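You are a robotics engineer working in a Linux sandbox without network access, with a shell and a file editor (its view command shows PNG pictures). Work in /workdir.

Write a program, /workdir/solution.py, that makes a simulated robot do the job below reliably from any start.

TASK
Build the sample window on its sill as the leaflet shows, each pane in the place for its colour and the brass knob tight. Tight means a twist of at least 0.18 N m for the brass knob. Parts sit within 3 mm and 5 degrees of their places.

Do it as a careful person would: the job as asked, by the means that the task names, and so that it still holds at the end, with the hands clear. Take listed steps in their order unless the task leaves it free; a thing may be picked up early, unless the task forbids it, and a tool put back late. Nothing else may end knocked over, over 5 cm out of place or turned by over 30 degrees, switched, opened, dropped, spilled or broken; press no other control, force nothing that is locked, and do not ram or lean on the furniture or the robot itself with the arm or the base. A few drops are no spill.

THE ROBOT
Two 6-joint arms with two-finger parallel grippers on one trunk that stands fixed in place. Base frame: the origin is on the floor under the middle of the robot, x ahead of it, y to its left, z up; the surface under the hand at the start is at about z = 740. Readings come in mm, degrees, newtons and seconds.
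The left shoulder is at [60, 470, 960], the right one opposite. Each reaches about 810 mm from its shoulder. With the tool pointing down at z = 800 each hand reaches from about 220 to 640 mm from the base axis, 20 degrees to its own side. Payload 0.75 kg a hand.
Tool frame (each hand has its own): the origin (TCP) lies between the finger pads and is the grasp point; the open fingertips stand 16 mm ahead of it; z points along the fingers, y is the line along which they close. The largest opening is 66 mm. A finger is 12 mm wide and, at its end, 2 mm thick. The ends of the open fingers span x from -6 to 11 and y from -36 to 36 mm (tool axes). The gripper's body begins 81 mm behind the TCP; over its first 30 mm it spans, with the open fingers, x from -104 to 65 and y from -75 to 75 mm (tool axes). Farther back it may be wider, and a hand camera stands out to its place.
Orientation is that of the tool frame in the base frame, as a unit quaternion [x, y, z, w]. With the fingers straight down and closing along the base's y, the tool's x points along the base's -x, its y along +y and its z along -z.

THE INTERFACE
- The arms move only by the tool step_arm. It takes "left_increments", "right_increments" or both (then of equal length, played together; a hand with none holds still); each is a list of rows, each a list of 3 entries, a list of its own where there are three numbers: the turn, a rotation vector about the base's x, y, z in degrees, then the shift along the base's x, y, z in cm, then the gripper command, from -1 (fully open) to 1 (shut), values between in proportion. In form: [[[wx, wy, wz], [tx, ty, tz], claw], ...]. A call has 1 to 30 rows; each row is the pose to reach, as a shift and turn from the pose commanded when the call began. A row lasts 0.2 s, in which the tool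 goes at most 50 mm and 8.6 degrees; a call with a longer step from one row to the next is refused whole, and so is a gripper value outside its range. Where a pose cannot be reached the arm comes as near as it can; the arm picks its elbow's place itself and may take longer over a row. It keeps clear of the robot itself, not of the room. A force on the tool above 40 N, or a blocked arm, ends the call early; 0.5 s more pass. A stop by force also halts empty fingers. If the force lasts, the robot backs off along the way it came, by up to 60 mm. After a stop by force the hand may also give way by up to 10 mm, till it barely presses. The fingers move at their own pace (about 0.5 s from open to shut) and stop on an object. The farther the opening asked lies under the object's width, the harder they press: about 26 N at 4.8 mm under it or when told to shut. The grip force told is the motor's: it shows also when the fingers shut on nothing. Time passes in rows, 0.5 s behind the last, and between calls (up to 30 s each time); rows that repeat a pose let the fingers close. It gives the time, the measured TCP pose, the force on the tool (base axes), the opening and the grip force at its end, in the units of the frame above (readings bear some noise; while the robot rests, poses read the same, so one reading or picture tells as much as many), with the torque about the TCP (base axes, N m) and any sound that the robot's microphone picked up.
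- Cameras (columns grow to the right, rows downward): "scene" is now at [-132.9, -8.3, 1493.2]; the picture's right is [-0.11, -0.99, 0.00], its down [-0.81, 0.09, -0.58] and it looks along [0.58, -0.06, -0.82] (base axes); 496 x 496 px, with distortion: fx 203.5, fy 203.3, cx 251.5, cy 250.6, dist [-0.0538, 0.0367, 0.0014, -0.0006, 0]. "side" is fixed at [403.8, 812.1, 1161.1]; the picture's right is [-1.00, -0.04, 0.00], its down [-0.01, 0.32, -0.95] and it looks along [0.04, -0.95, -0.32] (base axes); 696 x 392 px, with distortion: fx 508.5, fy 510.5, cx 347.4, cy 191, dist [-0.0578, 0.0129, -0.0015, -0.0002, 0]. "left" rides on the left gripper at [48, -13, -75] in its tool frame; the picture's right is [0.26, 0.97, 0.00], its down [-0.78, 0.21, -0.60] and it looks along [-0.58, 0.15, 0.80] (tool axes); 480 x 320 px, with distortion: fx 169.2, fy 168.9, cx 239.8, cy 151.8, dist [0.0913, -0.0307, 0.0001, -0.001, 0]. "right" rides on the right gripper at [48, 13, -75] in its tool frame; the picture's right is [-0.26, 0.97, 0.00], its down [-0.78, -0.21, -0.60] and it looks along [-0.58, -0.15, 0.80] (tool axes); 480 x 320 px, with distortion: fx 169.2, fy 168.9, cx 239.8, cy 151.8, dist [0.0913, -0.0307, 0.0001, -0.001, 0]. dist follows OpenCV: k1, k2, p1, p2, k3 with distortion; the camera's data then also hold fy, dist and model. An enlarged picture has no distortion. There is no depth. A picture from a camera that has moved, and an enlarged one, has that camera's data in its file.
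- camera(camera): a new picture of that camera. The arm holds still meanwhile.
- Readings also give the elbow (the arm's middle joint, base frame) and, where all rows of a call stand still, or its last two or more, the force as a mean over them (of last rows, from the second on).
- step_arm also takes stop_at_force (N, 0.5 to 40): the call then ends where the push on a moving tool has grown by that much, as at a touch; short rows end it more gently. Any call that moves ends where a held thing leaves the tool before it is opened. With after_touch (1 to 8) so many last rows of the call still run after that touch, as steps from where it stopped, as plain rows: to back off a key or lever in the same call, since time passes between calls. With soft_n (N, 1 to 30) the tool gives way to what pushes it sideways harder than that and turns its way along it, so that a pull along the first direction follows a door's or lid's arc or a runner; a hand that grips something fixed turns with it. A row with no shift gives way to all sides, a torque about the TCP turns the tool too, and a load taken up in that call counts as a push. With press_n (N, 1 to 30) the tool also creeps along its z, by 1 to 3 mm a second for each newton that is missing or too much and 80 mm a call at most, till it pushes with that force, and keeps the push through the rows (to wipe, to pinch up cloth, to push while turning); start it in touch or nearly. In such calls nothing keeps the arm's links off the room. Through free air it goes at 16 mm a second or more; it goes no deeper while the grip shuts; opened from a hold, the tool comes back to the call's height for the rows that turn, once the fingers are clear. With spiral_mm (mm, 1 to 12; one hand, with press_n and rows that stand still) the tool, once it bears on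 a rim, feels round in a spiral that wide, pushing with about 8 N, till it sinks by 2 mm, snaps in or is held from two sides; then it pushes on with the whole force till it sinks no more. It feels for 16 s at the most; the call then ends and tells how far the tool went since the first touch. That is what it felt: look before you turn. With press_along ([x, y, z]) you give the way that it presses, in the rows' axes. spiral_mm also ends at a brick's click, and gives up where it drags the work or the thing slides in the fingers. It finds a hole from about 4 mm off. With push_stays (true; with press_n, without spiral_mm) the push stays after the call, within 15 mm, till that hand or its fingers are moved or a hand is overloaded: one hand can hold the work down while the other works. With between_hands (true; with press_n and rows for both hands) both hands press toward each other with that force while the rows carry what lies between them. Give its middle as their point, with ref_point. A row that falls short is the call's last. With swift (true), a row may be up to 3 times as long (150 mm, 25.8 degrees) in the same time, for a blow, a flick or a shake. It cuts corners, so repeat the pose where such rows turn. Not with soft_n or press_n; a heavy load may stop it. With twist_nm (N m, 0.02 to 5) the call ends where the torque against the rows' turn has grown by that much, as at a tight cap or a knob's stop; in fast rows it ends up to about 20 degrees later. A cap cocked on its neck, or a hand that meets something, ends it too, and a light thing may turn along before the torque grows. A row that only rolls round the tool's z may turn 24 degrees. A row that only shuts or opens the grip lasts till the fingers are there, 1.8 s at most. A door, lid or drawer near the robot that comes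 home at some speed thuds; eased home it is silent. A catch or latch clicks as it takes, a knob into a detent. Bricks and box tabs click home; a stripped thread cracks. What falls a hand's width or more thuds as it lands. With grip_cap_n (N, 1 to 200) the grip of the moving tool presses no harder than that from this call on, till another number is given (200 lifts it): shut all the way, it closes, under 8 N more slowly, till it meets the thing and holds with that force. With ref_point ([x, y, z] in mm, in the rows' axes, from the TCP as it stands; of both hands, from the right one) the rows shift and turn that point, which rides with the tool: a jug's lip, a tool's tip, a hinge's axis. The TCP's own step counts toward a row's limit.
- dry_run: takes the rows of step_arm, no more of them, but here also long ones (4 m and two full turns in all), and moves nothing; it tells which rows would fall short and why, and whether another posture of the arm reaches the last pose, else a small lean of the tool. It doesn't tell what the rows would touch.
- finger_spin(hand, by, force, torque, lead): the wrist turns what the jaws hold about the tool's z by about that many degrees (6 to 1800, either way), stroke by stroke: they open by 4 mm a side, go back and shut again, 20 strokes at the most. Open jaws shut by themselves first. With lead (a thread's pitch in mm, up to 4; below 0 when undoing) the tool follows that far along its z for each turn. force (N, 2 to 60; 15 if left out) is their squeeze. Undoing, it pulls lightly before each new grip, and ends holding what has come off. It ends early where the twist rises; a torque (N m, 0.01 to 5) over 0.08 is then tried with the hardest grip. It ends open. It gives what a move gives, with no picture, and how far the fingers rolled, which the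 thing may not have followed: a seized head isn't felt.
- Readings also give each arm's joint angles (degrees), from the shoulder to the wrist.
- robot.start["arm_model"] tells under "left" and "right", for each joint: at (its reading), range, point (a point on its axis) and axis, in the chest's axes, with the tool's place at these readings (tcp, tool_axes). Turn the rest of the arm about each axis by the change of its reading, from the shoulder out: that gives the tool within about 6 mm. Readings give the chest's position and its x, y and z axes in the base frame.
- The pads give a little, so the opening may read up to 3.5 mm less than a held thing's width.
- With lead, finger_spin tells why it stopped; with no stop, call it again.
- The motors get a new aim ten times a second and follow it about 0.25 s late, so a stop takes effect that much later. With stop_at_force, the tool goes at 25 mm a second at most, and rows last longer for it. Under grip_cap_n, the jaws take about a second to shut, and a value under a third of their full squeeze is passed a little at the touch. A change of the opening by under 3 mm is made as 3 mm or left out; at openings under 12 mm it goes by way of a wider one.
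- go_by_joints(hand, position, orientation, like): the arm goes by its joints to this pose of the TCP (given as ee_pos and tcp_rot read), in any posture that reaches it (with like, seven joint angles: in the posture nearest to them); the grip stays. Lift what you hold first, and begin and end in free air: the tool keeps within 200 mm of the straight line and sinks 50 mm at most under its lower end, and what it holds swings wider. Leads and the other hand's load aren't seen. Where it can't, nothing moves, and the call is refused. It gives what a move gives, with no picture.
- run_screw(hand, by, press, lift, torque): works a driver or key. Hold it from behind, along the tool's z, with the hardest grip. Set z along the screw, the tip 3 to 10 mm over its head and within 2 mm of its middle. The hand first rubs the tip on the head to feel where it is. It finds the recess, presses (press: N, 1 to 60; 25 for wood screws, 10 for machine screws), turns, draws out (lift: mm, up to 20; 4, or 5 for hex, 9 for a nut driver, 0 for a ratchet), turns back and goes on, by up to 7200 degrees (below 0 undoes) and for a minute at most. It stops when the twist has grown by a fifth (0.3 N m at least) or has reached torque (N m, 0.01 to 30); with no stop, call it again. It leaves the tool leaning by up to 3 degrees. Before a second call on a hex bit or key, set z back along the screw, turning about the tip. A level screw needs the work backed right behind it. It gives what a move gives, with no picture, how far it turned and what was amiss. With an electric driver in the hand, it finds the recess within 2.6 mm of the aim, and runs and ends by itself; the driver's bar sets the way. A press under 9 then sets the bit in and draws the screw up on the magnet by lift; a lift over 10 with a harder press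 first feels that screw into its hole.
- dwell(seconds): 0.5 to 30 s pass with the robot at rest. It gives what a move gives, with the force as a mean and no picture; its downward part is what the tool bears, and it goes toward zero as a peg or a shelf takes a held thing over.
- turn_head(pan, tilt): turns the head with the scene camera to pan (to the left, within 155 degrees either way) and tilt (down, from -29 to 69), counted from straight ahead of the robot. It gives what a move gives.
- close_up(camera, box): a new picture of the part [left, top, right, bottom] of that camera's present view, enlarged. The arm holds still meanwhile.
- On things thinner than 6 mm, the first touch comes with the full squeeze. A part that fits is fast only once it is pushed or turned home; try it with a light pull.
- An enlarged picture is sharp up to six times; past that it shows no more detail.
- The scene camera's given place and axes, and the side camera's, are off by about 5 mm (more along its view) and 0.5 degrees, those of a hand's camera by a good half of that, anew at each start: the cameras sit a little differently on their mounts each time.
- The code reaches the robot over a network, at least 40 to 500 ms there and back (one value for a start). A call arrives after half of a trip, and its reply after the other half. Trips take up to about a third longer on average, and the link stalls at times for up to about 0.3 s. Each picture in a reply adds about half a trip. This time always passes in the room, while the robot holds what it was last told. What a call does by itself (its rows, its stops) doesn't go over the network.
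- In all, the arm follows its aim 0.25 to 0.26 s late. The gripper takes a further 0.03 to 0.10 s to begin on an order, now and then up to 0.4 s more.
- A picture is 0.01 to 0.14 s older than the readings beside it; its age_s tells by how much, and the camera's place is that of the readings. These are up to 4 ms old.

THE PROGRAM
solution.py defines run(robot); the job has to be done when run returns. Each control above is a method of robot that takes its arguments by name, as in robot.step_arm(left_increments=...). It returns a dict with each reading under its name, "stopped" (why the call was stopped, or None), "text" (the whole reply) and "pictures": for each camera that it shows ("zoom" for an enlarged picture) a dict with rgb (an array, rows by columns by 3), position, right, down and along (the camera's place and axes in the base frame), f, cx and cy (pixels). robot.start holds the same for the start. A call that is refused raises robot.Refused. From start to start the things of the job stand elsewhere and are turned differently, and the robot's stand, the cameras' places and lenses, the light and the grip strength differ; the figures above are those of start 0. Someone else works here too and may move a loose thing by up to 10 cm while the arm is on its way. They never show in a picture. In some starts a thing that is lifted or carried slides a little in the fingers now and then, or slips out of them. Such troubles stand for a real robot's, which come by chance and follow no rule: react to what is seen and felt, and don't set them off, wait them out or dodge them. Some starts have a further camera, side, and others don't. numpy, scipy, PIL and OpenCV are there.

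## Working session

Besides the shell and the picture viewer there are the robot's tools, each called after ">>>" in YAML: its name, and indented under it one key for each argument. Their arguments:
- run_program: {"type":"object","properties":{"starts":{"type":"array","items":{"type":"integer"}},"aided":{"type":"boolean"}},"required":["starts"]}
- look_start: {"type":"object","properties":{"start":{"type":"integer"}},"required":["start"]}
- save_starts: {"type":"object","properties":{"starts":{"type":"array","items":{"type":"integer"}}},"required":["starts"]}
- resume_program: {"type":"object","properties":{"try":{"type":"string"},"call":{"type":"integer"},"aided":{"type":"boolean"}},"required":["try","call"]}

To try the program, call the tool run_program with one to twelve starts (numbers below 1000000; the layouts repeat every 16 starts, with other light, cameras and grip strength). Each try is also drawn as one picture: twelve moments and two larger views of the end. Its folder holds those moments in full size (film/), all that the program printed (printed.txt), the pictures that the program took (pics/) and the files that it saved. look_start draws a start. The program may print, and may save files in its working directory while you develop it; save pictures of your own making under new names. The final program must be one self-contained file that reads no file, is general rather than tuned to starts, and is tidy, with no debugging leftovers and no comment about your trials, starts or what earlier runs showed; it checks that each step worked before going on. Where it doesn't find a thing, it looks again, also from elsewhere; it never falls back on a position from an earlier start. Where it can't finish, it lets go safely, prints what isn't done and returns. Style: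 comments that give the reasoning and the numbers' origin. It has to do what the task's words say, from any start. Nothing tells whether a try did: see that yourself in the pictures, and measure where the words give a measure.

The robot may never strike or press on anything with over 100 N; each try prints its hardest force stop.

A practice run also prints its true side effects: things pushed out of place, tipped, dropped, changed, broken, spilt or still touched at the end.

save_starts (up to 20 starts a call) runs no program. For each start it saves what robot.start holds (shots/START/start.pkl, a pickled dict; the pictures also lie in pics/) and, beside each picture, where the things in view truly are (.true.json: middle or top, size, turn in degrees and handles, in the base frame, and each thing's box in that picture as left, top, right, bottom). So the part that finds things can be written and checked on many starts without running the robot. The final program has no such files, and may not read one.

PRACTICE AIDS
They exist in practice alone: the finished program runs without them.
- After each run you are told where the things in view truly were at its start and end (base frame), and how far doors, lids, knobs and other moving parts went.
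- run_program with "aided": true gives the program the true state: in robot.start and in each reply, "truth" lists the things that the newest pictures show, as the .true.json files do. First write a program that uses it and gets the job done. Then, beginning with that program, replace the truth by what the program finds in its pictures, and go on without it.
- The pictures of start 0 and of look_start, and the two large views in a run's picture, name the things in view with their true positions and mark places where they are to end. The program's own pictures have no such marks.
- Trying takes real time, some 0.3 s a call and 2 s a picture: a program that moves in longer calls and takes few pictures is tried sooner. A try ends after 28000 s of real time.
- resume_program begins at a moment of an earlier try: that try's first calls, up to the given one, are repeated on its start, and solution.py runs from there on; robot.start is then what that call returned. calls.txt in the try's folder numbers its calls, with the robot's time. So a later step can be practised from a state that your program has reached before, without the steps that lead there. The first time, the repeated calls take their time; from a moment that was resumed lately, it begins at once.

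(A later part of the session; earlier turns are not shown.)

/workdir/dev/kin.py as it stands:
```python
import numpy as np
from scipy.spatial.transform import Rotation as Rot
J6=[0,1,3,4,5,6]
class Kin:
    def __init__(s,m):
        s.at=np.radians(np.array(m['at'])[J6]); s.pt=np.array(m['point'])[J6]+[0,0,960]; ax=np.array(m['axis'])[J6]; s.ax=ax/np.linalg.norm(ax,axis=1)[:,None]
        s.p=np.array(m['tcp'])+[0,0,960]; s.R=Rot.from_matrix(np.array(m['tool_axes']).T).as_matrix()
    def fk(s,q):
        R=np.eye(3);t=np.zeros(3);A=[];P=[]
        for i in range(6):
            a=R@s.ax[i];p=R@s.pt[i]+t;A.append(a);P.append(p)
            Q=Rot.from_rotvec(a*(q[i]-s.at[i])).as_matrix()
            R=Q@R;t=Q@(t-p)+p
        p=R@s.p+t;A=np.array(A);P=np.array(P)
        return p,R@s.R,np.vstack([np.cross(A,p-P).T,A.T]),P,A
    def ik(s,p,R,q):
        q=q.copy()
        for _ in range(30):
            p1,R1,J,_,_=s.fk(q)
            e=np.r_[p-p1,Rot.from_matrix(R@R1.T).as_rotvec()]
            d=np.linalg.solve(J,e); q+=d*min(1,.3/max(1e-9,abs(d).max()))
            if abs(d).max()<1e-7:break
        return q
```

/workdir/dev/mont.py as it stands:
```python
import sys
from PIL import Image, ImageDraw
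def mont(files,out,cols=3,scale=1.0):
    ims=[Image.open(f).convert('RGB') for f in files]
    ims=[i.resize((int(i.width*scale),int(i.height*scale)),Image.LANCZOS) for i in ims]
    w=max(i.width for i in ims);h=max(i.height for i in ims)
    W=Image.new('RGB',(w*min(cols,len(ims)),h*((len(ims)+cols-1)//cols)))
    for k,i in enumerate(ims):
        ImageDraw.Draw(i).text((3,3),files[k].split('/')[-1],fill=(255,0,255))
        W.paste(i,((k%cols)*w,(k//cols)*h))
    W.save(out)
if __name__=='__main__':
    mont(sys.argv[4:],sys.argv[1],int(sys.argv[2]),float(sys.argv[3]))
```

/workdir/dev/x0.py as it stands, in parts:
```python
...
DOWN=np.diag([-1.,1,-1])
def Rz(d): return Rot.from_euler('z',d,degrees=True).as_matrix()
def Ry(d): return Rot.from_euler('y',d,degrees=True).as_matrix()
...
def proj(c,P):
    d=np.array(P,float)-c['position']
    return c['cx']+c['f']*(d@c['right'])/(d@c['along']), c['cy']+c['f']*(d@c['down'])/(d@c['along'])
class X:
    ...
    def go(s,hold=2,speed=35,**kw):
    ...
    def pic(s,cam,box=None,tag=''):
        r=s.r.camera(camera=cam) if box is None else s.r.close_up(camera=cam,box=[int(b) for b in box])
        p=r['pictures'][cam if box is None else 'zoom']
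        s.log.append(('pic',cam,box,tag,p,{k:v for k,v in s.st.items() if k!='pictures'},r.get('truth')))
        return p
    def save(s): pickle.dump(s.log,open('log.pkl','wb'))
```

View /tmp/a.png

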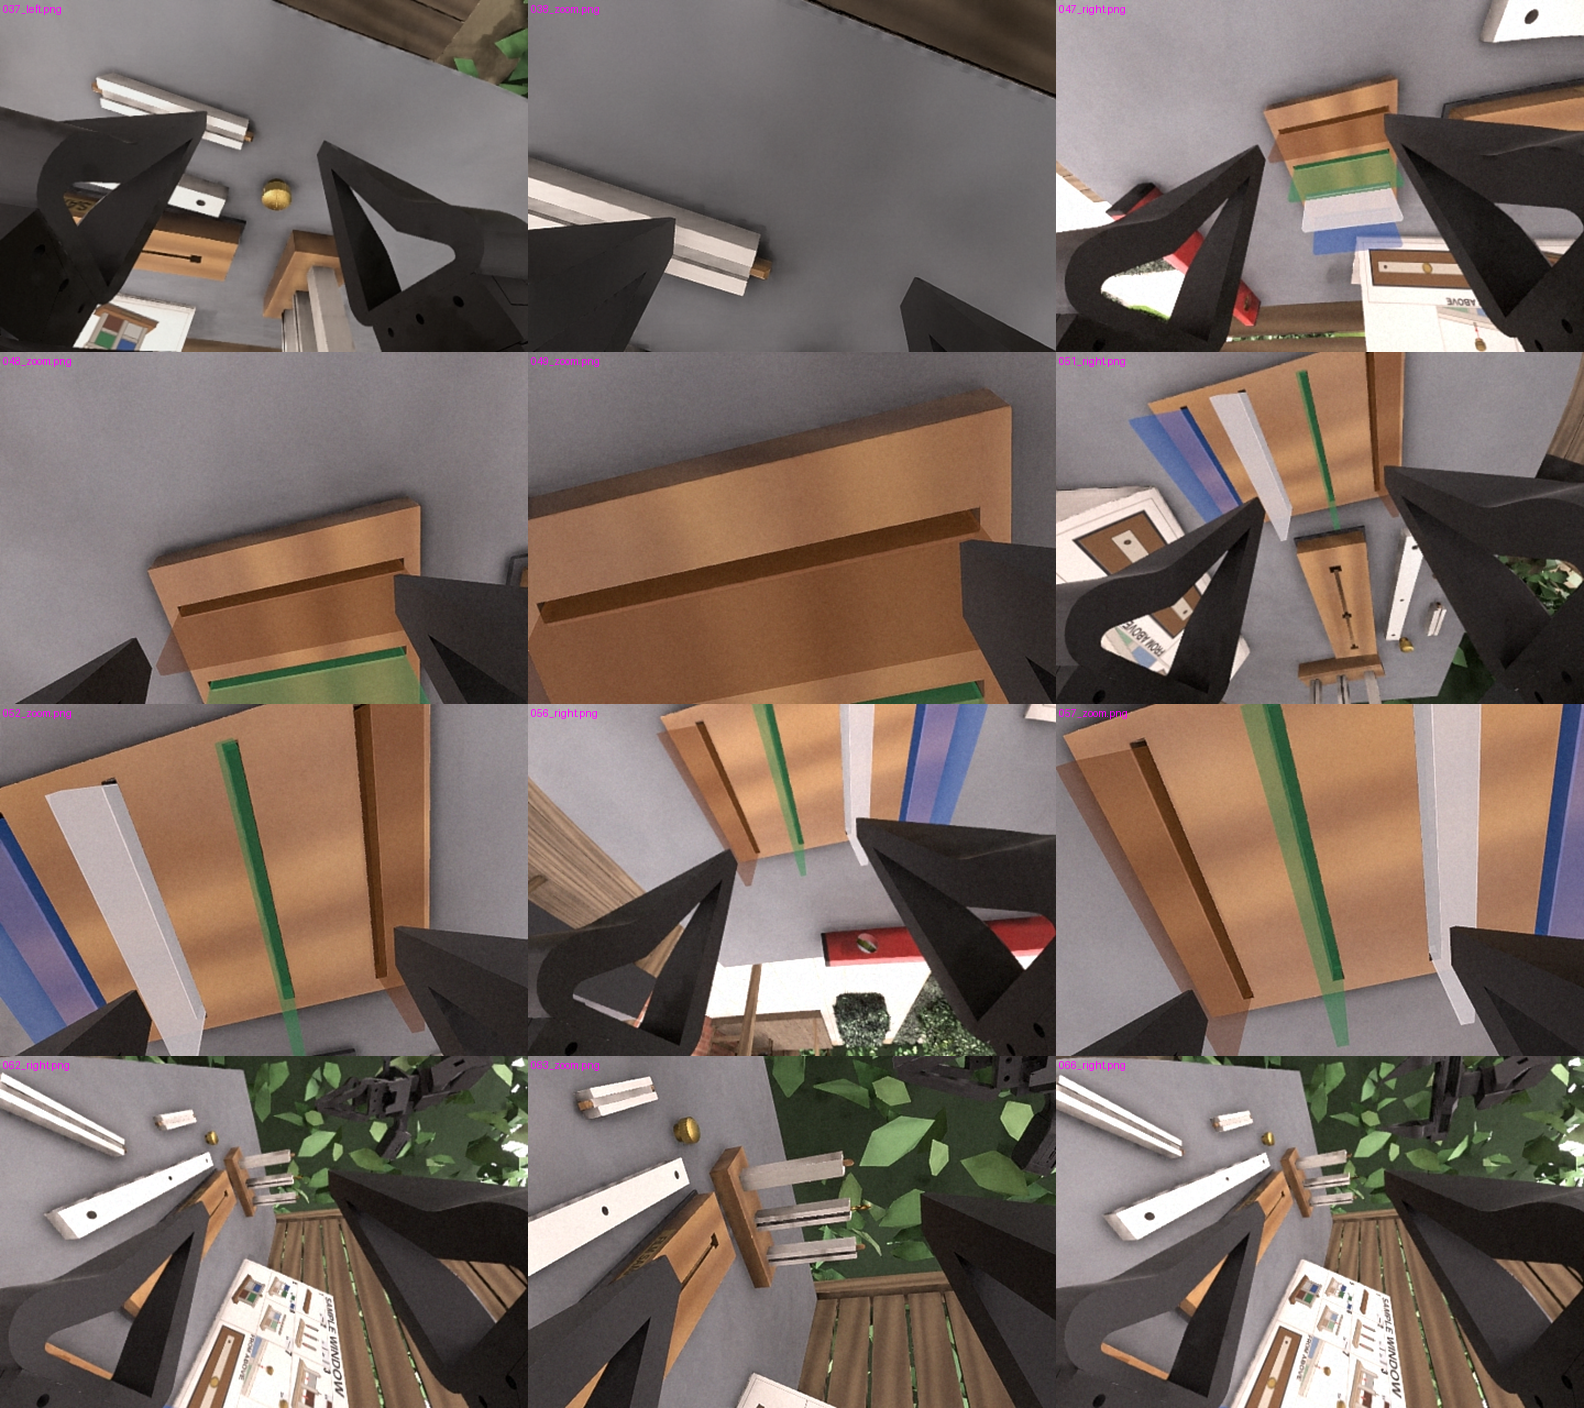

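View /tmp/b.png

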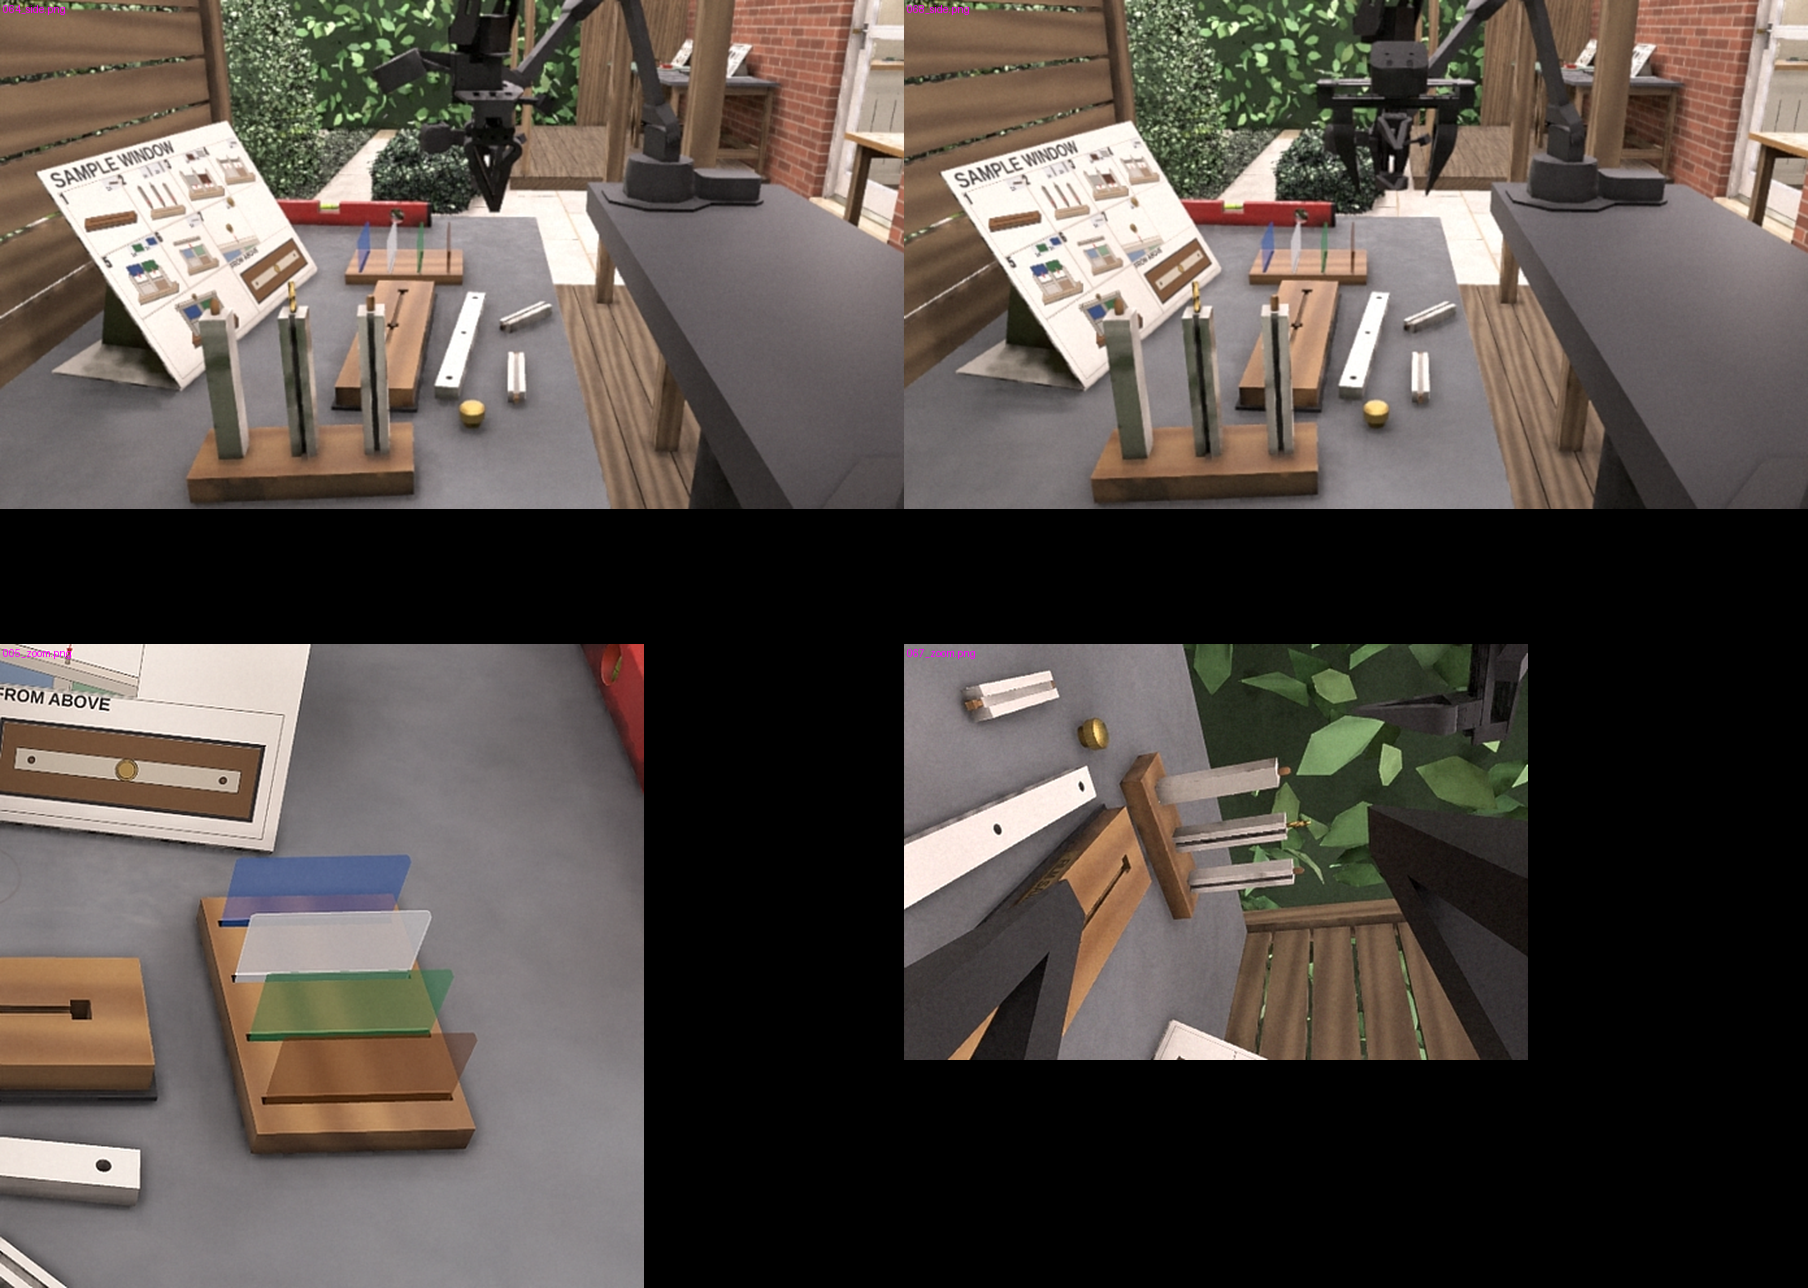

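```bash
cd /workdir; cat > dev/vis0.py <<'EOF'
import numpy as np, cv2
from scipy.spatial import ConvexHull
from scipy.spatial.transform import Rotation as Rot
from scipy.ndimage import map_coordinates

def unit(v): return np.asarray(v,float)/np.linalg.norm(v)
def frame(p=(0,0,0),R=None):
    T=np.eye(4); T[:3,3]=p
    if R is not None: T[:3,:3]=R
    return T
def turn(axis,deg): return frame(R=Rot.from_euler(axis,deg,degrees=True).as_matrix())
def inv(T): return frame(-T[:3,:3].T@T[:3,3],T[:3,:3].T)
def apply(T,X): return np.asarray(X,float)@T[:3,:3].T+T[:3,3]
def nudge(d): return frame(d[:3],Rot.from_rotvec(d[3:]).as_matrix())
def gap(A,B):
    D=inv(A)@B; return np.r_[D[:3,3],Rot.from_matrix(D[:3,:3]).as_rotvec()]
def adjoint(T):
    R=T[:3,:3]; A=np.zeros((6,6)); A[:3,:3]=A[3:,3:]=R; A[:3,3:]=np.cross(T[:3,3],R.T).T; return A

COLOUR={'table':(105,103,105),'wood':(160,110,68),'white':(215,207,203),'dark':(42,42,45),'hole':(70,45,28),'brass':(190,150,60),'robot':(45,43,43),'unknown':(120,115,105),
 'bronze':(120,65,40),'green':(50,140,70),'frosted':(205,200,205),'blue':(50,85,180)}
ALPHA={'bronze':.5,'green':.5,'frosted':.75,'blue':.55}
class Solid:
    def __init__(s,pts,stuff,edges=True):
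        pts=np.array(pts,float); h=ConvexHull(pts); s.stuff=stuff; s.pts=pts
        eq=h.equations; _,i=np.unique(np.round(eq,4)+0.,axis=0,return_index=True); s.planes=eq[np.sort(i)]
        on=np.abs(pts@s.planes[:,:3].T+s.planes[:,3])<1e-3
        both=on.astype(int)@on.T.astype(int)
        s.edges=[(a,b) for a in h.vertices for b in h.vertices if a<b and both[a,b]>=2] if edges else []
def box(x0,x1,y0,y1,z0,z1,stuff,**k): return Solid([(x,y,z) for x in (x0,x1) for y in (y0,y1) for z in (z0,z1)],stuff,**k)
def lathe(x,prof,stuff,n=16):
    a=np.arange(n)*2*np.pi/n; k=2/(1+np.cos(np.pi/n))
    return Solid([(x+k*r*np.cos(t),k*r*np.sin(t),z) for r,z in prof for t in a],stuff)

def cast(solids,o,V):
    """solids: list of (name,T,Solid). first opaque hit + first glass hit"""
    N=len(V); depth=np.full((2,N),np.inf); who=np.full((2,N),-1); nor=np.zeros((2,N,3))
    for k,(name,T,s) in enumerate(solids):
        c=apply(T,s.pts.mean(0))-o; r2=((s.pts-s.pts.mean(0))**2).sum(1).max()
        idx=np.flatnonzero(c@c-(V@c)**2<r2)
        if not len(idx): continue
        n=s.planes[:,:3]@T[:3,:3].T; d=s.planes[:,3]+n@(o-T[:3,3])
        nv=V[idx]@n.T; nv[np.abs(nv)<1e-12]=1e-12; t=-d/nv
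        tin=np.where(nv<0,t,-np.inf); f=tin.argmax(1); t0=tin.max(1); t1=np.where(nv>0,t,np.inf).min(1)
        g=int(s.stuff in ALPHA)
        hit=(t0<t1)&(t0>0)&(t0<depth[g,idx]); i=idx[hit]
        depth[g,i]=t0[hit]; who[g,i]=k; nor[g,i]=n[f[hit]]
    glass=depth[1]<depth[0]
    col=np.array([COLOUR[s.stuff] for _,_,s in solids]+[COLOUR['unknown']],float)
    al=np.array([ALPHA.get(s.stuff,1) for _,_,s in solids]+[0])
    C=col[who[0]]*(0.74+0.26*nor[0,:,2:])
    a=(al[who[1]]*glass)[:,None]; C=C*(1-a)+a*col[who[1]]*.85
    g=glass.astype(int); i=np.arange(N)
    return depth[g,i],who[g,i],nor[g,i],C,who[0]
def camT(p): return frame(p['position'],Rot.from_matrix(np.array([p['right'],p['down'],p['along']]).T).as_matrix())
def project(p,C,X):
    Y=apply(inv(C),X); return Y[...,:2]/np.maximum(Y[...,2:],1e-3)*p['f']+[p['cx'],p['cy']]
def rays(p,C,uv):
    V=np.c_[(uv-[p['cx'],p['cy']])/p['f'],np.ones(len(uv))]@C[:3,:3].T
    return V/np.linalg.norm(V,axis=1)[:,None]
def samples(p,C,solids,use,step=7):
    H,W=p['rgb'].shape[:2]; o=C[:3,3]; out=[]
    for k,(name,T,s) in enumerate(solids):
        if name not in use or not s.edges: continue
        P=apply(T,s.pts); z=(P-o)@C[:3,2]; U=project(p,C,P)
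        if z.max()<10: continue
        if z.min()>10 and ((U.max(0)<0).any() or (U.min(0)>(W,H)).any()): continue
        for a,b in s.edges:
            L=np.linalg.norm(U[a]-U[b])
            if L<2.5: continue
            n=int(np.clip(L/step,1,200)); t=(np.arange(n)+.5)/n
            if min(z[a],z[b])>10: t=t*z[a]/(t*z[a]+(1-t)*z[b])
            out.append(np.c_[P[a]+t[:,None]*(P[b]-P[a]),np.tile(unit(P[b]-P[a]),(n,1)),np.full(n,k),np.full(n,a),np.full(n,b),t])
    if not out: return None
    S=np.vstack(out); uv=project(p,C,S[:,:3])
    ok=(uv>5).all(1)&(uv<(W-6,H-6)).all(1)&((S[:,:3]-o)@C[:3,2]>15); S=S[ok]; uv=uv[ok]
    if not len(S): return None
    X=S[:,:3]; own=S[:,6].astype(int); tan=project(p,C,X+.1*S[:,3:6])-uv; tan/=np.linalg.norm(tan,axis=1)[:,None]+1e-12; nrm=tan[:,::-1]*[1,-1]
    N=len(S)
    d,w,n,col,back=[a.reshape(4,N,*a.shape[1:]) for a in cast(solids,o,rays(p,C,np.vstack([uv+k*nrm for k in (-2.5,-.3,.3,2.5)])))]
    dist=np.linalg.norm(X-o,axis=1); tol=.5+6*dist/p['f']
    ids={}; mat=np.array([ids.setdefault((nm,s.stuff),len(ids)) for nm,_,s in solids]+[-1])
    stuff=np.array([s.stuff for _,_,s in solids]+['unknown'])
    mine=(w[1:3]==own)&(np.abs(d[1:3]-dist)<tol)
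    same=mat[w[1]]==mat[w[2]]
    crease=(n[1]*n[2]).sum(1)<.75
    step_=np.abs(np.minimum(d[1],1e5)-np.minimum(d[2],1e5))>2*tol
    ok=mine.any(0)&(d[1:3].min(0)>dist-tol)&(~same|crease|step_)&(mat[w[0]]==mat[w[1]])&(mat[w[3]]==mat[w[2]])
    ok&=~same|(((n[0]*n[1]).sum(1)>.9)&((n[2]*n[3]).sum(1)>.9))
    ok&=~(stuff[w]=='robot').any(0)
    vague=(stuff[back]=='unknown').any(0)
    r=dict(X=X,uv=uv,nrm=nrm,own=own,expect=np.log(col[3]/col[0]),same=same,vague=vague,ab=S[:,7:9].astype(int),t=S[:,9])
    return {k:v[ok] for k,v in r.items()}
BASIS=np.array([[1,1,1],[1.5,0,-1.5],[-1,2,-1]]).T/3
def candidates(p,S,reach,K=5):
    img=p['rgb'].astype(np.float32); s=np.arange(-reach-3,reach+3.1,1.)
    tan=S['nrm'][:,::-1]*[1,-1]; prof=0
    for k in (-2,-1,0,1,2):
        U=(S['uv'][:,None]+s[None,:,None]*S['nrm'][:,None]+k*tan[:,None]).astype(np.float32)
        prof=prof+cv2.remap(img,U[...,0],U[...,1],cv2.INTER_LINEAR,borderMode=cv2.BORDER_REPLICATE)/5
    g=np.linalg.norm(prof[:,3:-1]-prof[:,1:-3],axis=2)
    lg=np.log(prof+6); D=((lg[:,5:-1]+lg[:,6:])-(lg[:,1:-5]+lg[:,:-6]))/2@BASIS
    a,b,c=g[:,:-2],g[:,1:-1],g[:,2:]
    peak=(b>a)&(b>=c); off=s[3:-3]+.5*(a-c)/np.minimum(a-2*b+c,-1e-6)
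    E=(S['expect']@BASIS)[:,None]
    sig=np.array([.25,.06,.04])+np.array([.25,.35,.35])*np.abs(E)+S['vague'][:,None,None]*np.array([.6,.4,.3])
    size=np.linalg.norm(D*[1,2,2],axis=2)
    w=peak*np.exp(-.5*(((D-E)/sig)**2).sum(2))*size**2/(size**2+.08**2)*b**2/(b**2+8**2)
    i=np.argsort(-w,axis=1)[:,:K]
    return np.take_along_axis(off,i,1),np.take_along_axis(w,i,1)
def slope(p,C,S):
    Y=apply(inv(C),S['X']); n=S['nrm']
    g=np.c_[n,-(n*Y[:,:2]).sum(1)/Y[:,2]]*(p['f']/Y[:,2:])@C[:3,:3].T
    return np.c_[g,np.cross(S['X'],g)]
def draw(p,C,solids,use,scale=2,res=None):
    im=cv2.resize(p['rgb'],None,fx=scale,fy=scale,interpolation=cv2.INTER_CUBIC).copy()
    S=samples(p,C,solids,use,5)
    if S is not None:
        for u in S['uv']: cv2.circle(im,tuple(np.round(((u+.5)*scale-.5)*8).astype(int).tolist()),8,(255,0,0),-1,cv2.LINE_AA,3)
    return im
EOF
cat > dev/geo.py <<'EOF'
import sys; sys.path.insert(0,'/workdir/dev')
from vis0 import *
import pickle
from PIL import Image
np.set_printoptions(precision=2,suppress=True,linewidth=200)
D0=dict(sl=165,sw=45,pitch=124,mw=6.3,sg=3.3,H=147,gw=3.3,gd=7,dr=4,dtip=2.5,dch=3,sr=3,bl=49.,bg=3.3,bd=5,tw=2.5,tz=3,hr=4.3,hm=3.5,pl=55.5,pc=2.5,slot=3,slotl=57,rp=124,ps=70,kn=9,kh=9,kt=21,kr=14,ktr=10,px=13,py=12)
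def models(d):
    g=type('g',(),d); M={}
    M['sill']=[box(-170,170,-50,50,-30,-27,'dark'),box(-g.sl,g.sl,-g.sw,g.sw,-27,0,'wood')]+[box(x-g.mw,x+g.mw,-g.mw,g.mw,-1,.02,'hole') for x in (-g.pitch,0,g.pitch)]+[box(-g.pitch,g.pitch,-g.sg,g.sg,-1,.02,'hole')]
    cheeks=[box(-g.px,g.px,g.gw,g.py,0,g.H,'white'),box(-g.px,g.px,-g.py,-g.gw,0,g.H,'white')]
    M['stile']=cheeks+[box(-g.px,g.px-g.gd,-g.gw,g.gw,0,g.H,'white'),lathe(0,[(g.dr,g.H),(g.dr,161-g.dch),(g.dtip,161)],'wood')]
    M['mullion']=cheeks+[box(g.gd-g.px,g.px-g.gd,-g.gw,g.gw,0,g.H,'white'),lathe(0,[(g.sr,g.H),(g.sr,177)],'brass')]
    M['bar']=[box(-g.bl,g.bl,g.bg,10,-8,8,'white'),box(-g.bl,g.bl,-10,-g.bg,-8,8,'white'),box(-g.bl,g.bl,-g.bg,g.bg,g.bd-8,8-g.bd,'white'),box(g.bl,55.5,-g.tw,g.tw,-g.tz,g.tz,'wood'),box(-55.5,-g.bl,-g.tw,g.tw,-g.tz,g.tz,'wood')]
    M['rail']=[box(-145,145,-14,14,-9,9,'white')]+[lathe(x,[(r,8),(r,9.02)],'hole') for x,r in ((-g.rp,g.hr),(0,g.hm),(g.rp,g.hr))]
    M['knob']=[lathe(0,[(g.kn,0),(g.kn,g.kh)],'brass'),lathe(0,[(g.kr,g.kh),(g.kr,g.kt),(g.ktr,23.5)],'brass')]
    for c in ALPHA: M[c]=[Solid([(sx*x,y,sz*z) for sx in (1,-1) for sz in (1,-1) for y in (-2.5,2.5) for x,z in ((g.pl,36-g.pc),(g.pl-g.pc,36))],c)]
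    M['postblock']=[box(-40,40,-105,105,-28,0,'wood')]
    M['paneblock']=[box(-65,65,-100,100,-20,0,'wood')]+[box(-g.slotl,g.slotl,y-g.slot,y+g.slot,-1,.02,'hole') for y in (-75,-25,25,75)]
    M['table']=[box(200,850,-700,700,700,740,'table',edges=False)]
    return M
def at(x,y,z,yaw): return frame((x,y,z))@turn('z',yaw)
def truth_poses(things):
    O={'table':('table',np.eye(4))}
    kind={'window stile':('stile',768),'window mullion':('mullion',768),'frosted pane':('frosted',781),'bronze pane':('bronze',781),'tinted pane':('blue',781),'solar pane':('green',781),'glazing bar':('bar',748),'head rail':('rail',749),'brass knob':('knob',740),'post block':('postblock',768),'window sill':('sill',770),'pane block':('paneblock',760)}
    for t in things:
        if t['name'] in kind:
            k,z=kind[t['name']]; n=k if k not in O else k+'2'
            O[n]=(k,at(*t['centre'][:2],z,t['yaw']))
    return O
def solids_of(O,M): return [(n,T,s) for n,(k,T) in O.items() for s in M[k]]
EOF
cat > /tmp/t.py <<'EOF'
import sys; sys.path.insert(0,'/workdir/dev')
from geo import *
import json,time
O=truth_poses(json.load(open('shots/0/pics/000_scene.true.json'))['things'])
L=pickle.load(open('runs/003_start0/log.pkl','rb'))
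pics=[e for e in L if e[0]=='pic' and e[2] is not None]
M=models(D0); so=solids_of(O,M)
ims=[]
for i in (0,1,2,4,5,9):
    p=pics[i][4]; t=time.time(); im=draw(p,camT(p),so,set(O),1); print(time.time()-t)
    Image.fromarray(im).save(f'/tmp/o{i}.png'); ims.append(f'/tmp/o{i}.png')
from mont import mont; mont(ims,'/tmp/a.png',3,1.2)
EOF
python3 /tmp/t.py
```

```text
0.03114628791809082
0.02311110496520996
0.03004741668701172
0.028588533401489258
0.019607067108154297
0.023090362548828125
```

View /tmp/a.png

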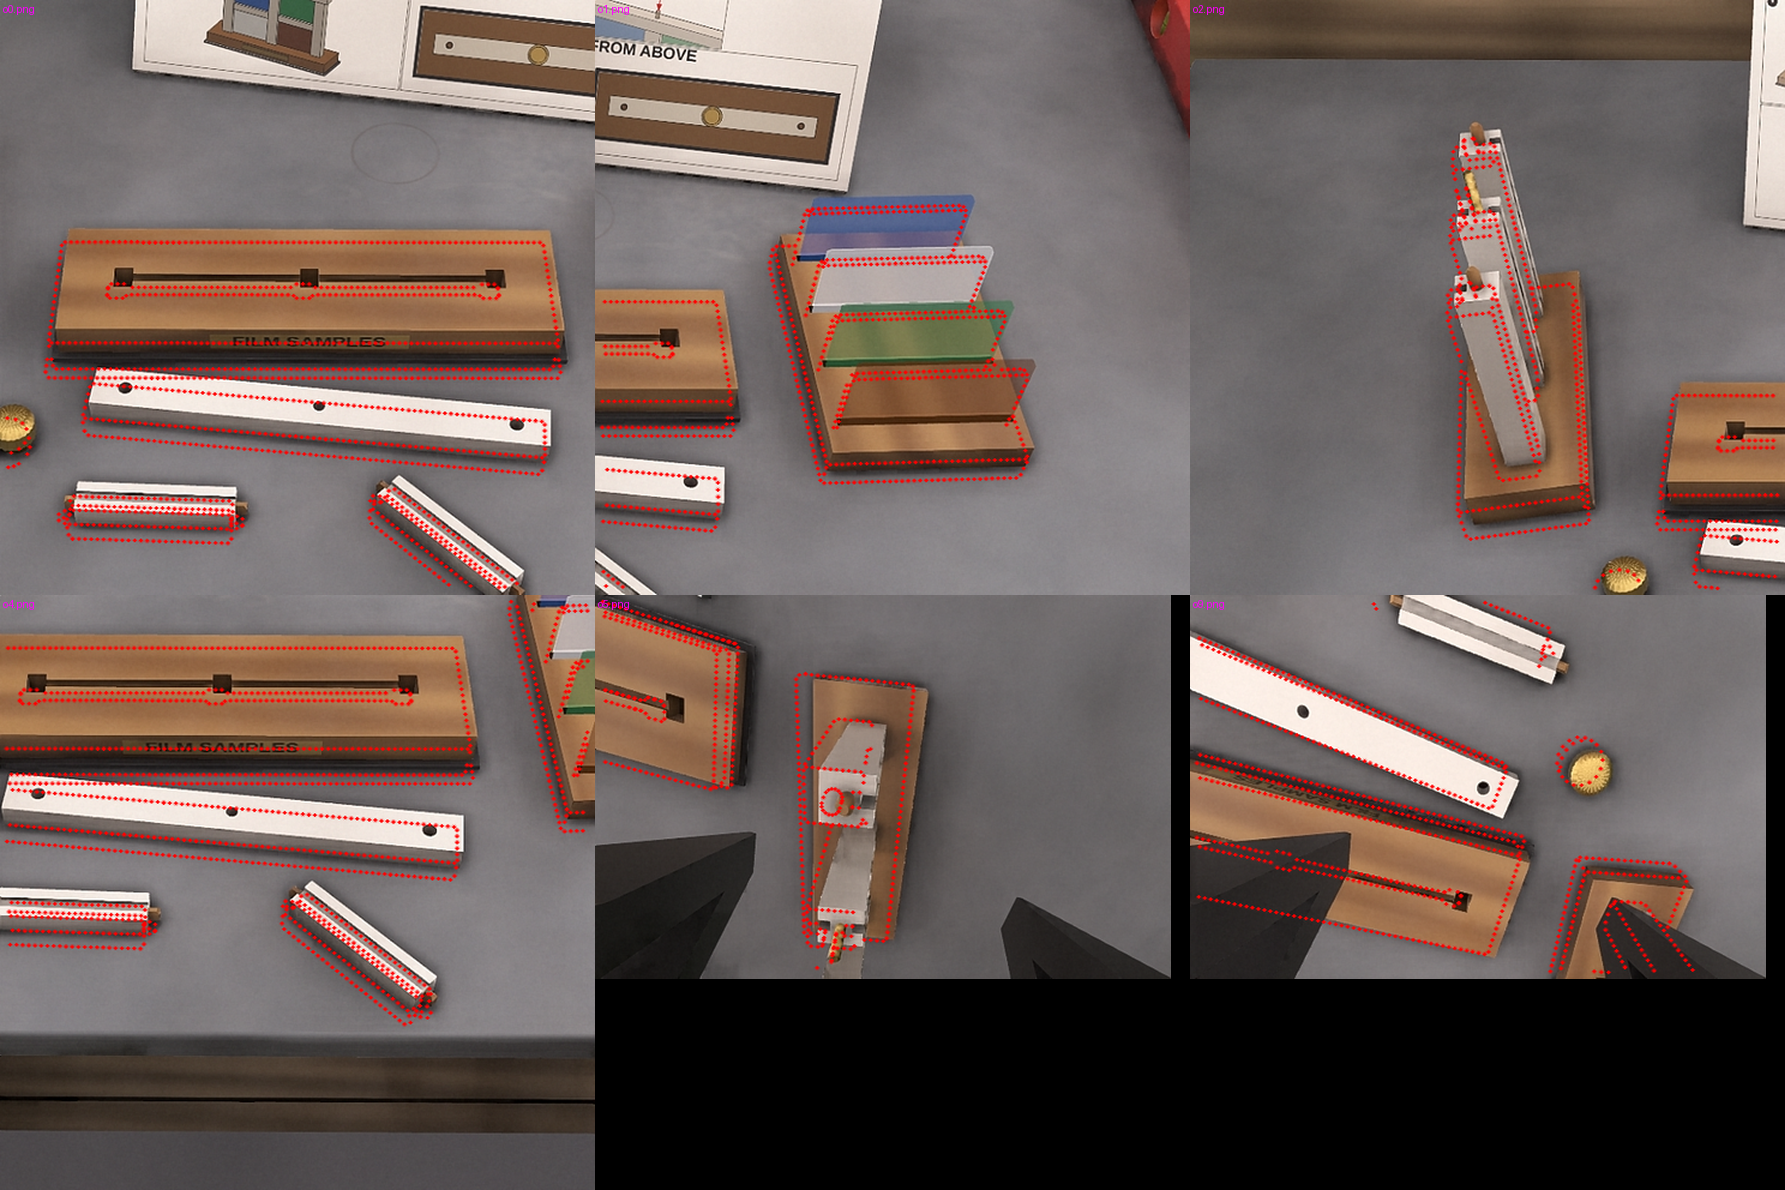

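```bash
cd /workdir; cat >> dev/vis0.py <<'EOF'

FLOOR=.03
def merit(r,off,w,sig,wt):
    return (wt*np.log1p((w*np.exp(-.5*((r[...,None]-off)/sig[:,None])**2)).sum(-1)/FLOOR)).sum(-1)
def settle(J,off,w,wt,sig0,z,z0,widths):
    for k in widths:
        sig=np.hypot(sig0,k); r=J@z
        a=w*np.exp(-.5*((r[:,None]-off)/sig[:,None])**2); a/=a.sum(1,keepdims=True)+FLOOR
        g=wt/sig**2; H=np.eye(len(z))+(J.T*(g*a.sum(1)))@J
        z=np.linalg.solve(H,z0+J.T@(g*(a*off).sum(1)))
    return z,H,a.sum(1)
def solve(J,off,w,wt,sig0,z0,groups,rng):
    """groups: list of direction matrices (n x k) to be searched at random"""
    value=lambda z: merit(J@z,off,w,sig0*1.5,wt)-.5*((z-z0)**2).sum()
    best=settle(J,off,w,wt,sig0,np.zeros(len(z0)),z0,(2,1.4,1,.5,0,0))
    for B in groups:
        JB=J@B; s=np.linalg.norm(JB,axis=1); i=np.flatnonzero(s>1)
        if len(i)<5: continue
        if len(i)>300: i=rng.choice(i,300,replace=False)
        wide=np.hypot(sig0,.25*s); Y=rng.normal(size=(1500,B.shape[1]))*rng.uniform(.3,1.5,(1500,1))
        m=merit((J@best[0])[i]+Y@JB[i].T,off[i],w[i],wide[i],wt[i])-.5*(Y**2).sum(1)
        base=best[0]
        for y in Y[np.argsort(-m)[:6]]:
            t=settle(J,off,w,wt,sig0,base+B@y,z0,[k*s for k in (.25,.2,.15,.1,.07,.04,.02,.01,0,0)])
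            if value(t[0])>value(best[0]): best=t
    return best
EOF
cat > dev/off.py <<'EOF'
from geo import *
def fit(shots,O,sigO,D=None,sigD={},rounds=(50,20,8,5,4),verbose=False,extra=None,use=None):
    """shots: list of dict(pics=[...],C=4x4,sig=6). O: name->(kind,T). returns nothing, in place"""
    D=dict(D or D0); rng=np.random.default_rng(0)
    names=[n for n in O if n in sigO]; dn=list(sigD)
    sig=np.concatenate([s['sig'] for s in shots]+[sigO[n] for n in names]+[[sigD[k] for k in dn]])
    n=len(sig); tot=np.zeros(n); io={nm:6*len(shots)+6*i for i,nm in enumerate(names)}; iD=n-len(dn)
    for it,reach in enumerate(rounds):
        M=models(D); so=solids_of(O,M); dso=[]
        for k in dn:
            so2=solids_of(O,models({**D,k:D[k]+.01})); dso.append([apply(T,b.pts)-apply(T,a.pts) for (_,T,a),(_,_,b) in zip(so,so2)])
        Js=[];offs=[];ws=[];wts=[];sg=[];tag=[]
        for si,s in enumerate(shots):
            for p in s['pics']:
                C=s['C']; S=samples(p,C,so+(extra(s) if extra else []),use or set(O))
                if S is None or not len(S['X']): continue
                off,w=candidates(p,S,reach); G=slope(p,C,S); J=np.zeros((len(G),n))
                J[:,6*si:6*si+6]=-G@adjoint(C)
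                nm=np.array([so[k][0] for k in S['own']])
                for o in set(nm)&set(io): J[nm==o,io[o]:io[o]+6]=G[nm==o]@adjoint(O[o][1])
                for j,ds in enumerate(dso):
                    dX=np.array([ds[k][a]*(1-t)+ds[k][b]*t for k,(a,b),t in zip(S['own'],S['ab'],S['t'])])/.01
                    J[:,iD+j]=(G[:,:3]*dX).sum(1)
                _,iv,cnt=np.unique(np.c_[S['own'],S['ab']],axis=0,return_inverse=True,return_counts=True)
                Js.append(J);offs.append(off);ws.append(w);wts.append(cnt[iv.ravel()]**-.5);sg.append(np.hypot(.6,.15*np.linalg.norm(G[:,:3],axis=1)));tag+=[(si,x) for x in nm]
        J=np.vstack(Js)*sig; I=np.eye(n)
        groups=[I[:,6*i:6*i+6]*(1 if it==0 else .3) for i in range(len(shots))] if reach>10 else []
        z,H,a=solve(J,np.vstack(offs),np.vstack(ws),np.concatenate(wts),np.concatenate(sg),-tot,groups,rng)
        tot+=z; d=z*sig
        for si,s in enumerate(shots): s['C']=s['C']@nudge(d[6*si:6*si+6])
        for o in io: O[o]=(O[o][0],O[o][1]@nudge(d[io[o]:io[o]+6]))
        for j,k in enumerate(dn): D[k]+=d[iD+j]
    sd=np.sqrt(np.diag(np.linalg.inv(H)))*sig
    ts=np.array([t[0] for t in tag])
    for si,s in enumerate(shots): s['sd']=sd[6*si:6*si+6]; s['in']=(round(a[ts==si].mean(),2),(ts==si).sum()) if (ts==si).any() else (0,0)
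    if verbose: print({k:(round(float(D[k]),2),round(float(sd[iD+j]),2)) for j,k in enumerate(dn)})
    return D
def shots_of(L):
    shots=[];last=None
    for e in L:
        if e[0]=='move': last=None if last is None or last['cam']!='scene' else last
        if e[0]=='pic' and e[2] is not None:
            if last is None or last['cam']!=e[1] or np.linalg.norm(last['pics'][0]['position']-e[4]['position'])>2 or np.linalg.norm(last['pics'][0]['along']-e[4]['along'])>.005:
                last=dict(cam=e[1],pics=[],C=camT(e[4]),C0=camT(e[4]),st=e[5],tag=e[3],sig=np.r_[[5]*3,[.01]*3] if e[1] in('scene','side') else np.r_[[6]*3,[.04]*3]); shots.append(last)
            last['pics'].append(e[4])
    return shots
EOF
cat dev/x0.py dev/kin.py > solution.py; cat >> solution.py <<'EOF'
def tool(az,tilt,roll=0):
    # z leans by tilt toward azimuth az; the -x (mount) side is up
    return Rz(az)@Ry(-tilt)@DOWN@Rz(roll)
def run(robot):
    x=X(robot); K={h:Kin(robot.start['arm_model'][h]) for h in ('left','right')}
    def q(h): return np.radians(np.array(x.st[h+'_joint angles'])[J6])
    x.go(left=([330,620,1060],DOWN),right=([330,-620,1060],DOWN))
    robot.turn_head(pan=0,tilt=50)
    c=x.pic('scene')
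    x.pic('scene',[0,0,496,496]); 
    for P in ([525,-10,760],[560,-294,780],[577,264,850],[380,100,750],[380,-60,750]):
        u,v=proj(c,P); x.pic('scene',[u-41,v-41,u+41,v+41])
    def look(h,p,R,pts=(),wide=True,tag=''):
        x.go(**{h:(p,R)})
        c=x.pic(h,[0,0,480,320],tag)
        for P,w in pts:
            u,v=proj(c,P)
            u=np.clip(u,w,480-w); v=np.clip(v,w*2/3,320-w*2/3)
            x.pic(h,[u-w,v-w*2/3,u+w,v+w*2/3],tag)
    sill=([525,-10,770],120)
    for h,sg in (('left',1),('right',-1)):
        for p,R in (([420,sg*250,1100],tool(0,0)),([450,sg*100,1050],tool(-sg*50,20)),([525,sg*60,1000],tool(-sg*90,40)),([525,sg*0,1000],tool(-sg*90,60)),([525,sg*60,1000],tool(-sg*90,40)),([525,sg*60,1050],tool(-sg*90,20)),([525,sg*120,1000],tool(-sg*90,0)),
                    ([500,sg*50,1000],tool(-sg*45,45)),([500,sg*50,1000],tool(0,50)),([400,sg*100,1000],tool(0,20)),([350,sg*50,1000],tool(-sg*60,20)),([300,sg*100,1000],tool(-sg*60,0)),([300,sg*100,1000],tool(sg*30,0)),([300,sg*100,1000],tool(-sg*150,0))):
            look(h,p,R,[sill])
        x.go(**{h:([330,sg*620,1060],DOWN)})
    # details
    look('left',[530,270,990],tool(-60,0),[([508,252,915],60),([577,264,920],60)])
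    look('left',[530,340,990],tool(-90,40),[([508,252,915],60),([577,264,920],60)])
    look('left',[440,260,960],tool(0,30),[([508,252,915],60),([577,264,920],60)])
    x.go(left=([330,250,1000],tool(-45,0)))
    look('left',[350,200,800],tool(-60,10),[([359,139,748],50),([412,176,750],50)])
    look('left',[330,170,800],tool(-45,30),[([359,139,748],50),([412,176,750],50),([440,110,758],50)])
    x.go(left=([330,250,1000],tool(-45,0)))
    look('right',[330,-180,790],tool(55,30),[([298,-132,748],50),([414,-140,758],50)])
    look('right',[500,-170,820],tool(90,20),[([525,-134,770],50),([414,-140,758],50)])
    x.go(right=([400,-250,950],tool(45,0)))
    look('right',[400,-294,850],tool(0,30),[([463,-296,790],100)])
    look('right',[480,-400,850],tool(90,30),[([490,-330,790],80)])
    x.go(right=([400,-400,1000],tool(45,0)))
    # hand shape, seen by the side camera
    for roll,claw in ((0,-1),(90,-1),(90,1),(0,1),(-45,1)):
        x.claw['left']=claw
        x.go(left=([400,250,960],tool(-roll,0)),hold=4)
        c=x.pic('side',[0,0,696,392]); u,v=proj(c,[400,250,1050]); x.pic('side',[u-174,0,u+174,196+60],'hand'); x.pic('left',[0,0,480,320],'hand')
    # joint sweeps
    x.go(left=([400,250,1000],tool(-45,0)))
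    x.go(left=([500,100,1000],tool(-90,40)))
    q0=K['left'].ik(*x.cmd['left'],q('left'))
    for a in list(np.arange(0,2.6,.25))+list(np.arange(2.25,-2.6,-.25))+list(np.arange(-2.25,.1,.25)):
        qq=q0+np.radians(a)*np.array([.6,.6,.6,2,2,2]); p,R=K['left'].fk(qq)[:2]
        x.go(left=(p,R),hold=2); x.log.append(('joint',qq,x.log[-1][2]))
    for i in range(8):
        r=robot.dwell(seconds=2); x.log.append(('joint',qq,{k:v for k,v in r.items() if k!='pictures'}))
    x.save()
EOF
```

```text
(no output)
```

>>> run_program:
  starts: [0]

```text
start 0: the program ran to its end; ended at 209 s after 205 calls; force stops 3, the hardest at 40 N; side effects: none; picture: runs/004_start0/film.png
truly, at the start (base frame, mm): window stile middle [646.0, 276.0, 837.0], turned -80.0 degrees; window mullion middle [577.0, 264.0, 845.0], turned -80.0 degrees; window stile middle [508.0, 252.0, 837.0], turned 100.0 degrees; frosted pane middle [563.0, -293.0, 781.0], turned -88.0 degrees; bronze pane middle [463.0, -296.0, 781.0], turned -88.0 degrees; tinted pane middle [613.0, -291.0, 781.0], turned -88.0 degrees; solar pane middle [513.0, -294.0, 781.0], turned -88.0 degrees; glazing bar middle [359.0, 83.0, 748.0], turned -92.0 degrees; glazing bar middle [336.0, -92.0, 748.0], turned -134.0 degrees; head rail middle [427.0, -16.0, 749.0], turned -96.0 degrees; brass knob middle [412.0, 176.0, 752.0], turned 57.0 degrees; post block middle [577.0, 264.0, 754.0], turned -80.0 degrees; window sill middle [525.0, -10.0, 755.0], turned -90.0 degrees; pane block middle [538.0, -294.0, 750.0], turned -88.0 degrees
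truly, at the end (base frame, mm): window stile middle [646.0, 276.0, 837.0], turned -80.0 degrees; window mullion middle [577.0, 264.0, 845.0], turned -80.0 degrees; window stile middle [508.0, 252.0, 837.0], turned 100.0 degrees; frosted pane middle [669.0, -291.0, 781.0], turned -119.0 degrees; bronze pane middle [584.0, -243.0, 781.0], turned -119.0 degrees; tinted pane middle [714.0, -317.0, 781.0], turned -119.0 degrees; solar pane middle [626.0, -268.0, 781.0], turned -119.0 degrees; glazing bar middle [359.0, 83.0, 748.0], turned -92.0 degrees; glazing bar middle [336.0, -92.0, 748.0], turned -134.0 degrees; head rail middle [429.0, 14.0, 749.0], turned -96.0 degrees; brass knob middle [412.0, 176.0, 752.0], turned 57.0 degrees; window sill middle [546.0, -3.0, 755.0], turned -83.0 degrees; pane block middle [647.0, -279.0, 750.0], turned -119.0 degrees; post block middle [577.0, 264.0, 754.0], turned -80.0 degrees; spirit level middle [740.0, -580.0, 766.0], turned -2.0 degrees
STOP stopped in row 5 (left hand): the force on the tool passed its limit at 40 N (the readings are from after the stop); the commanded pose is now the measured one
STOP stopped in row 17 (right hand): the force on the tool passed its limit at 40 N (the readings are from after the stop); the commanded pose is now the measured one
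STOP stopped in row 7 (right hand): the force on the tool passed its limit at 40 N (the readings are from after the stop); the commanded pose is now the measured one
```

```bash
cd /workdir; cat > /tmp/t.py <<'EOF'
import sys; sys.path.insert(0,'/workdir/dev')
from kin import *; import pickle
np.set_printoptions(precision=0,suppress=True,linewidth=200)
L=pickle.load(open('runs/004_start0/log.pkl','rb'))
k=0;prev=None
for e in L:
    if e[0]=='move':
        k+=1
        if k>52: break
        r=e[2]
        for h in ('left','right'):
          if prev is None or not (np.allclose(prev[h][0],e[1][h][0]) and np.allclose(prev[h][1],e[1][h][1])):
            msg=[x[:90] for x in r['text'].split('\n') if 'reach' in x or 'stopped' in x or 'clear' in x or 'short' in x]
            d=r[h+'_ee_pos']-e[1][h][0]
            if msg or k in(16,31,41,44): print(k,h[0],e[1][h][0],d,np.array(r[h+'_joint angles'])[J6],msg)
        prev=e[1]
EOF
python3 /tmp/t.py
```

```text
7 l [ 525.   60. 1050.] [ -0.   1. -37.] [ 33.  55.  15.  27.  93. -52.] ['left hand out of reach, approached as far as the arm can: row 2 (row 2: the arm is stretch']
10 l [ 500.   50. 1000.] [ -1.   2. -50.] [43. 25. 94.  4.  7. -4.] ["left hand out of reach, approached as far as the arm can: row 1 (row 1: the arm can't take"]
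15 l [ 300.  100. 1000.] [ -2.   2. -25.] [ 72.  21.  84. -35.  86. 175.] ['left hand out of reach, approached as far as the arm can: row 13 (row 13: joint 6 at its e']
16 l [ 330.  620. 1060.] [ -30. -515.  -84.] [ 72.  21.  84. -34.  86. 175.] ['left hand out of reach, approached as far as the arm can: row 1 (row 1: joint 6 at its end']
22 r [ 525.  -60. 1050.] [  0.  -3. -34.] [ 33.  53.  19.  27.  91. -52.] ['right hand out of reach, approached as far as the arm can: row 2 (row 2: the arm is stretc']
25 r [ 500.  -50. 1000.] [  1.  -2. -50.] [ 43.  25.  93.  10.   7. -11.] ["right hand out of reach, approached as far as the arm can: row 1 (row 1: the arm can't tak"]
30 r [ 300. -100. 1000.] [ -0.  -3. -29.] [ 53.  45.  45.  10. 126. -96.] ['right hand out of reach, approached as far as the arm can: row 21 (row 21: joint 5 at its ']
31 r [ 330. -620. 1060.] [ -4.   1. -27.] [-49.  -1. 104.  31.  96. -54.] []
32 l [530. 270. 990.] [-134. -334.  -49.] [ 68.  63.  15. -34.  90. 133.] ['left hand out of reach, approached as far as the arm can: row 6 (row 6: the arm is stretch']
33 l [530. 340. 990.] [-132. -346.  -67.] [ 58.  24.  99. -65.  11. 174.] ['left hand out of reach, approached as far as the arm can: row 6 (row 6: joint 6 at its end']
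34 l [440. 260. 960.] [ -45. -266.  -36.] [ 60.  24.  98. -65.  15. 175.] ['left hand out of reach, approached as far as the arm can: row 1 (row 1: joint 6 at its end']
37 l [330. 170. 800.] [ -34. -252.  -26.] [58. 48. 85. 78. 29.  3.] ['stopped in row 5 (left hand): the force on the tool passed its limit at 40 N (the readings']
39 r [ 330. -180.  790.] [ -4.  -8. -20.] [  23.   34.  127.   91.   51. -126.] ['stopped in row 17 (right hand): the force on the tool passed its limit at 40 N (the readin']
40 r [ 500. -170.  820.] [-10. -10. -24.] [ 20.  65.  46.  40.  97. -84.] ['stopped in row 7 (right hand): the force on the tool passed its limit at 40 N (the reading']
41 r [ 400. -250.  950.] [ -6.  -9. -24.] [ 15.  16. 103.  38.  73. -48.] []
44 r [ 400. -400. 1000.] [ -4.  -7. -22.] [ -7.  10. 101.  31.  91. -60.] []
46 l [400. 250. 960.] [ -27. -254.  -36.] [ 45.  65.  15.  37. 108.  55.] ['left hand out of reach, approached as far as the arm can: row 10 (row 10: the arm is stret']
49 l [400. 250. 960.] [ -29. -249.  -52.] [ 59.  26.  89. -14.  33. 175.] ['left hand out of reach, approached as far as the arm can: row 3 (row 3: joint 6 at its end']
51 l [ 500.  100. 1000.] [-114. -125.  -42.] [ 45.  61.  17.  39. 101.  61.] ['left hand out of reach, approached as far as the arm can: row 2 (row 2: the arm is stretch']
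```

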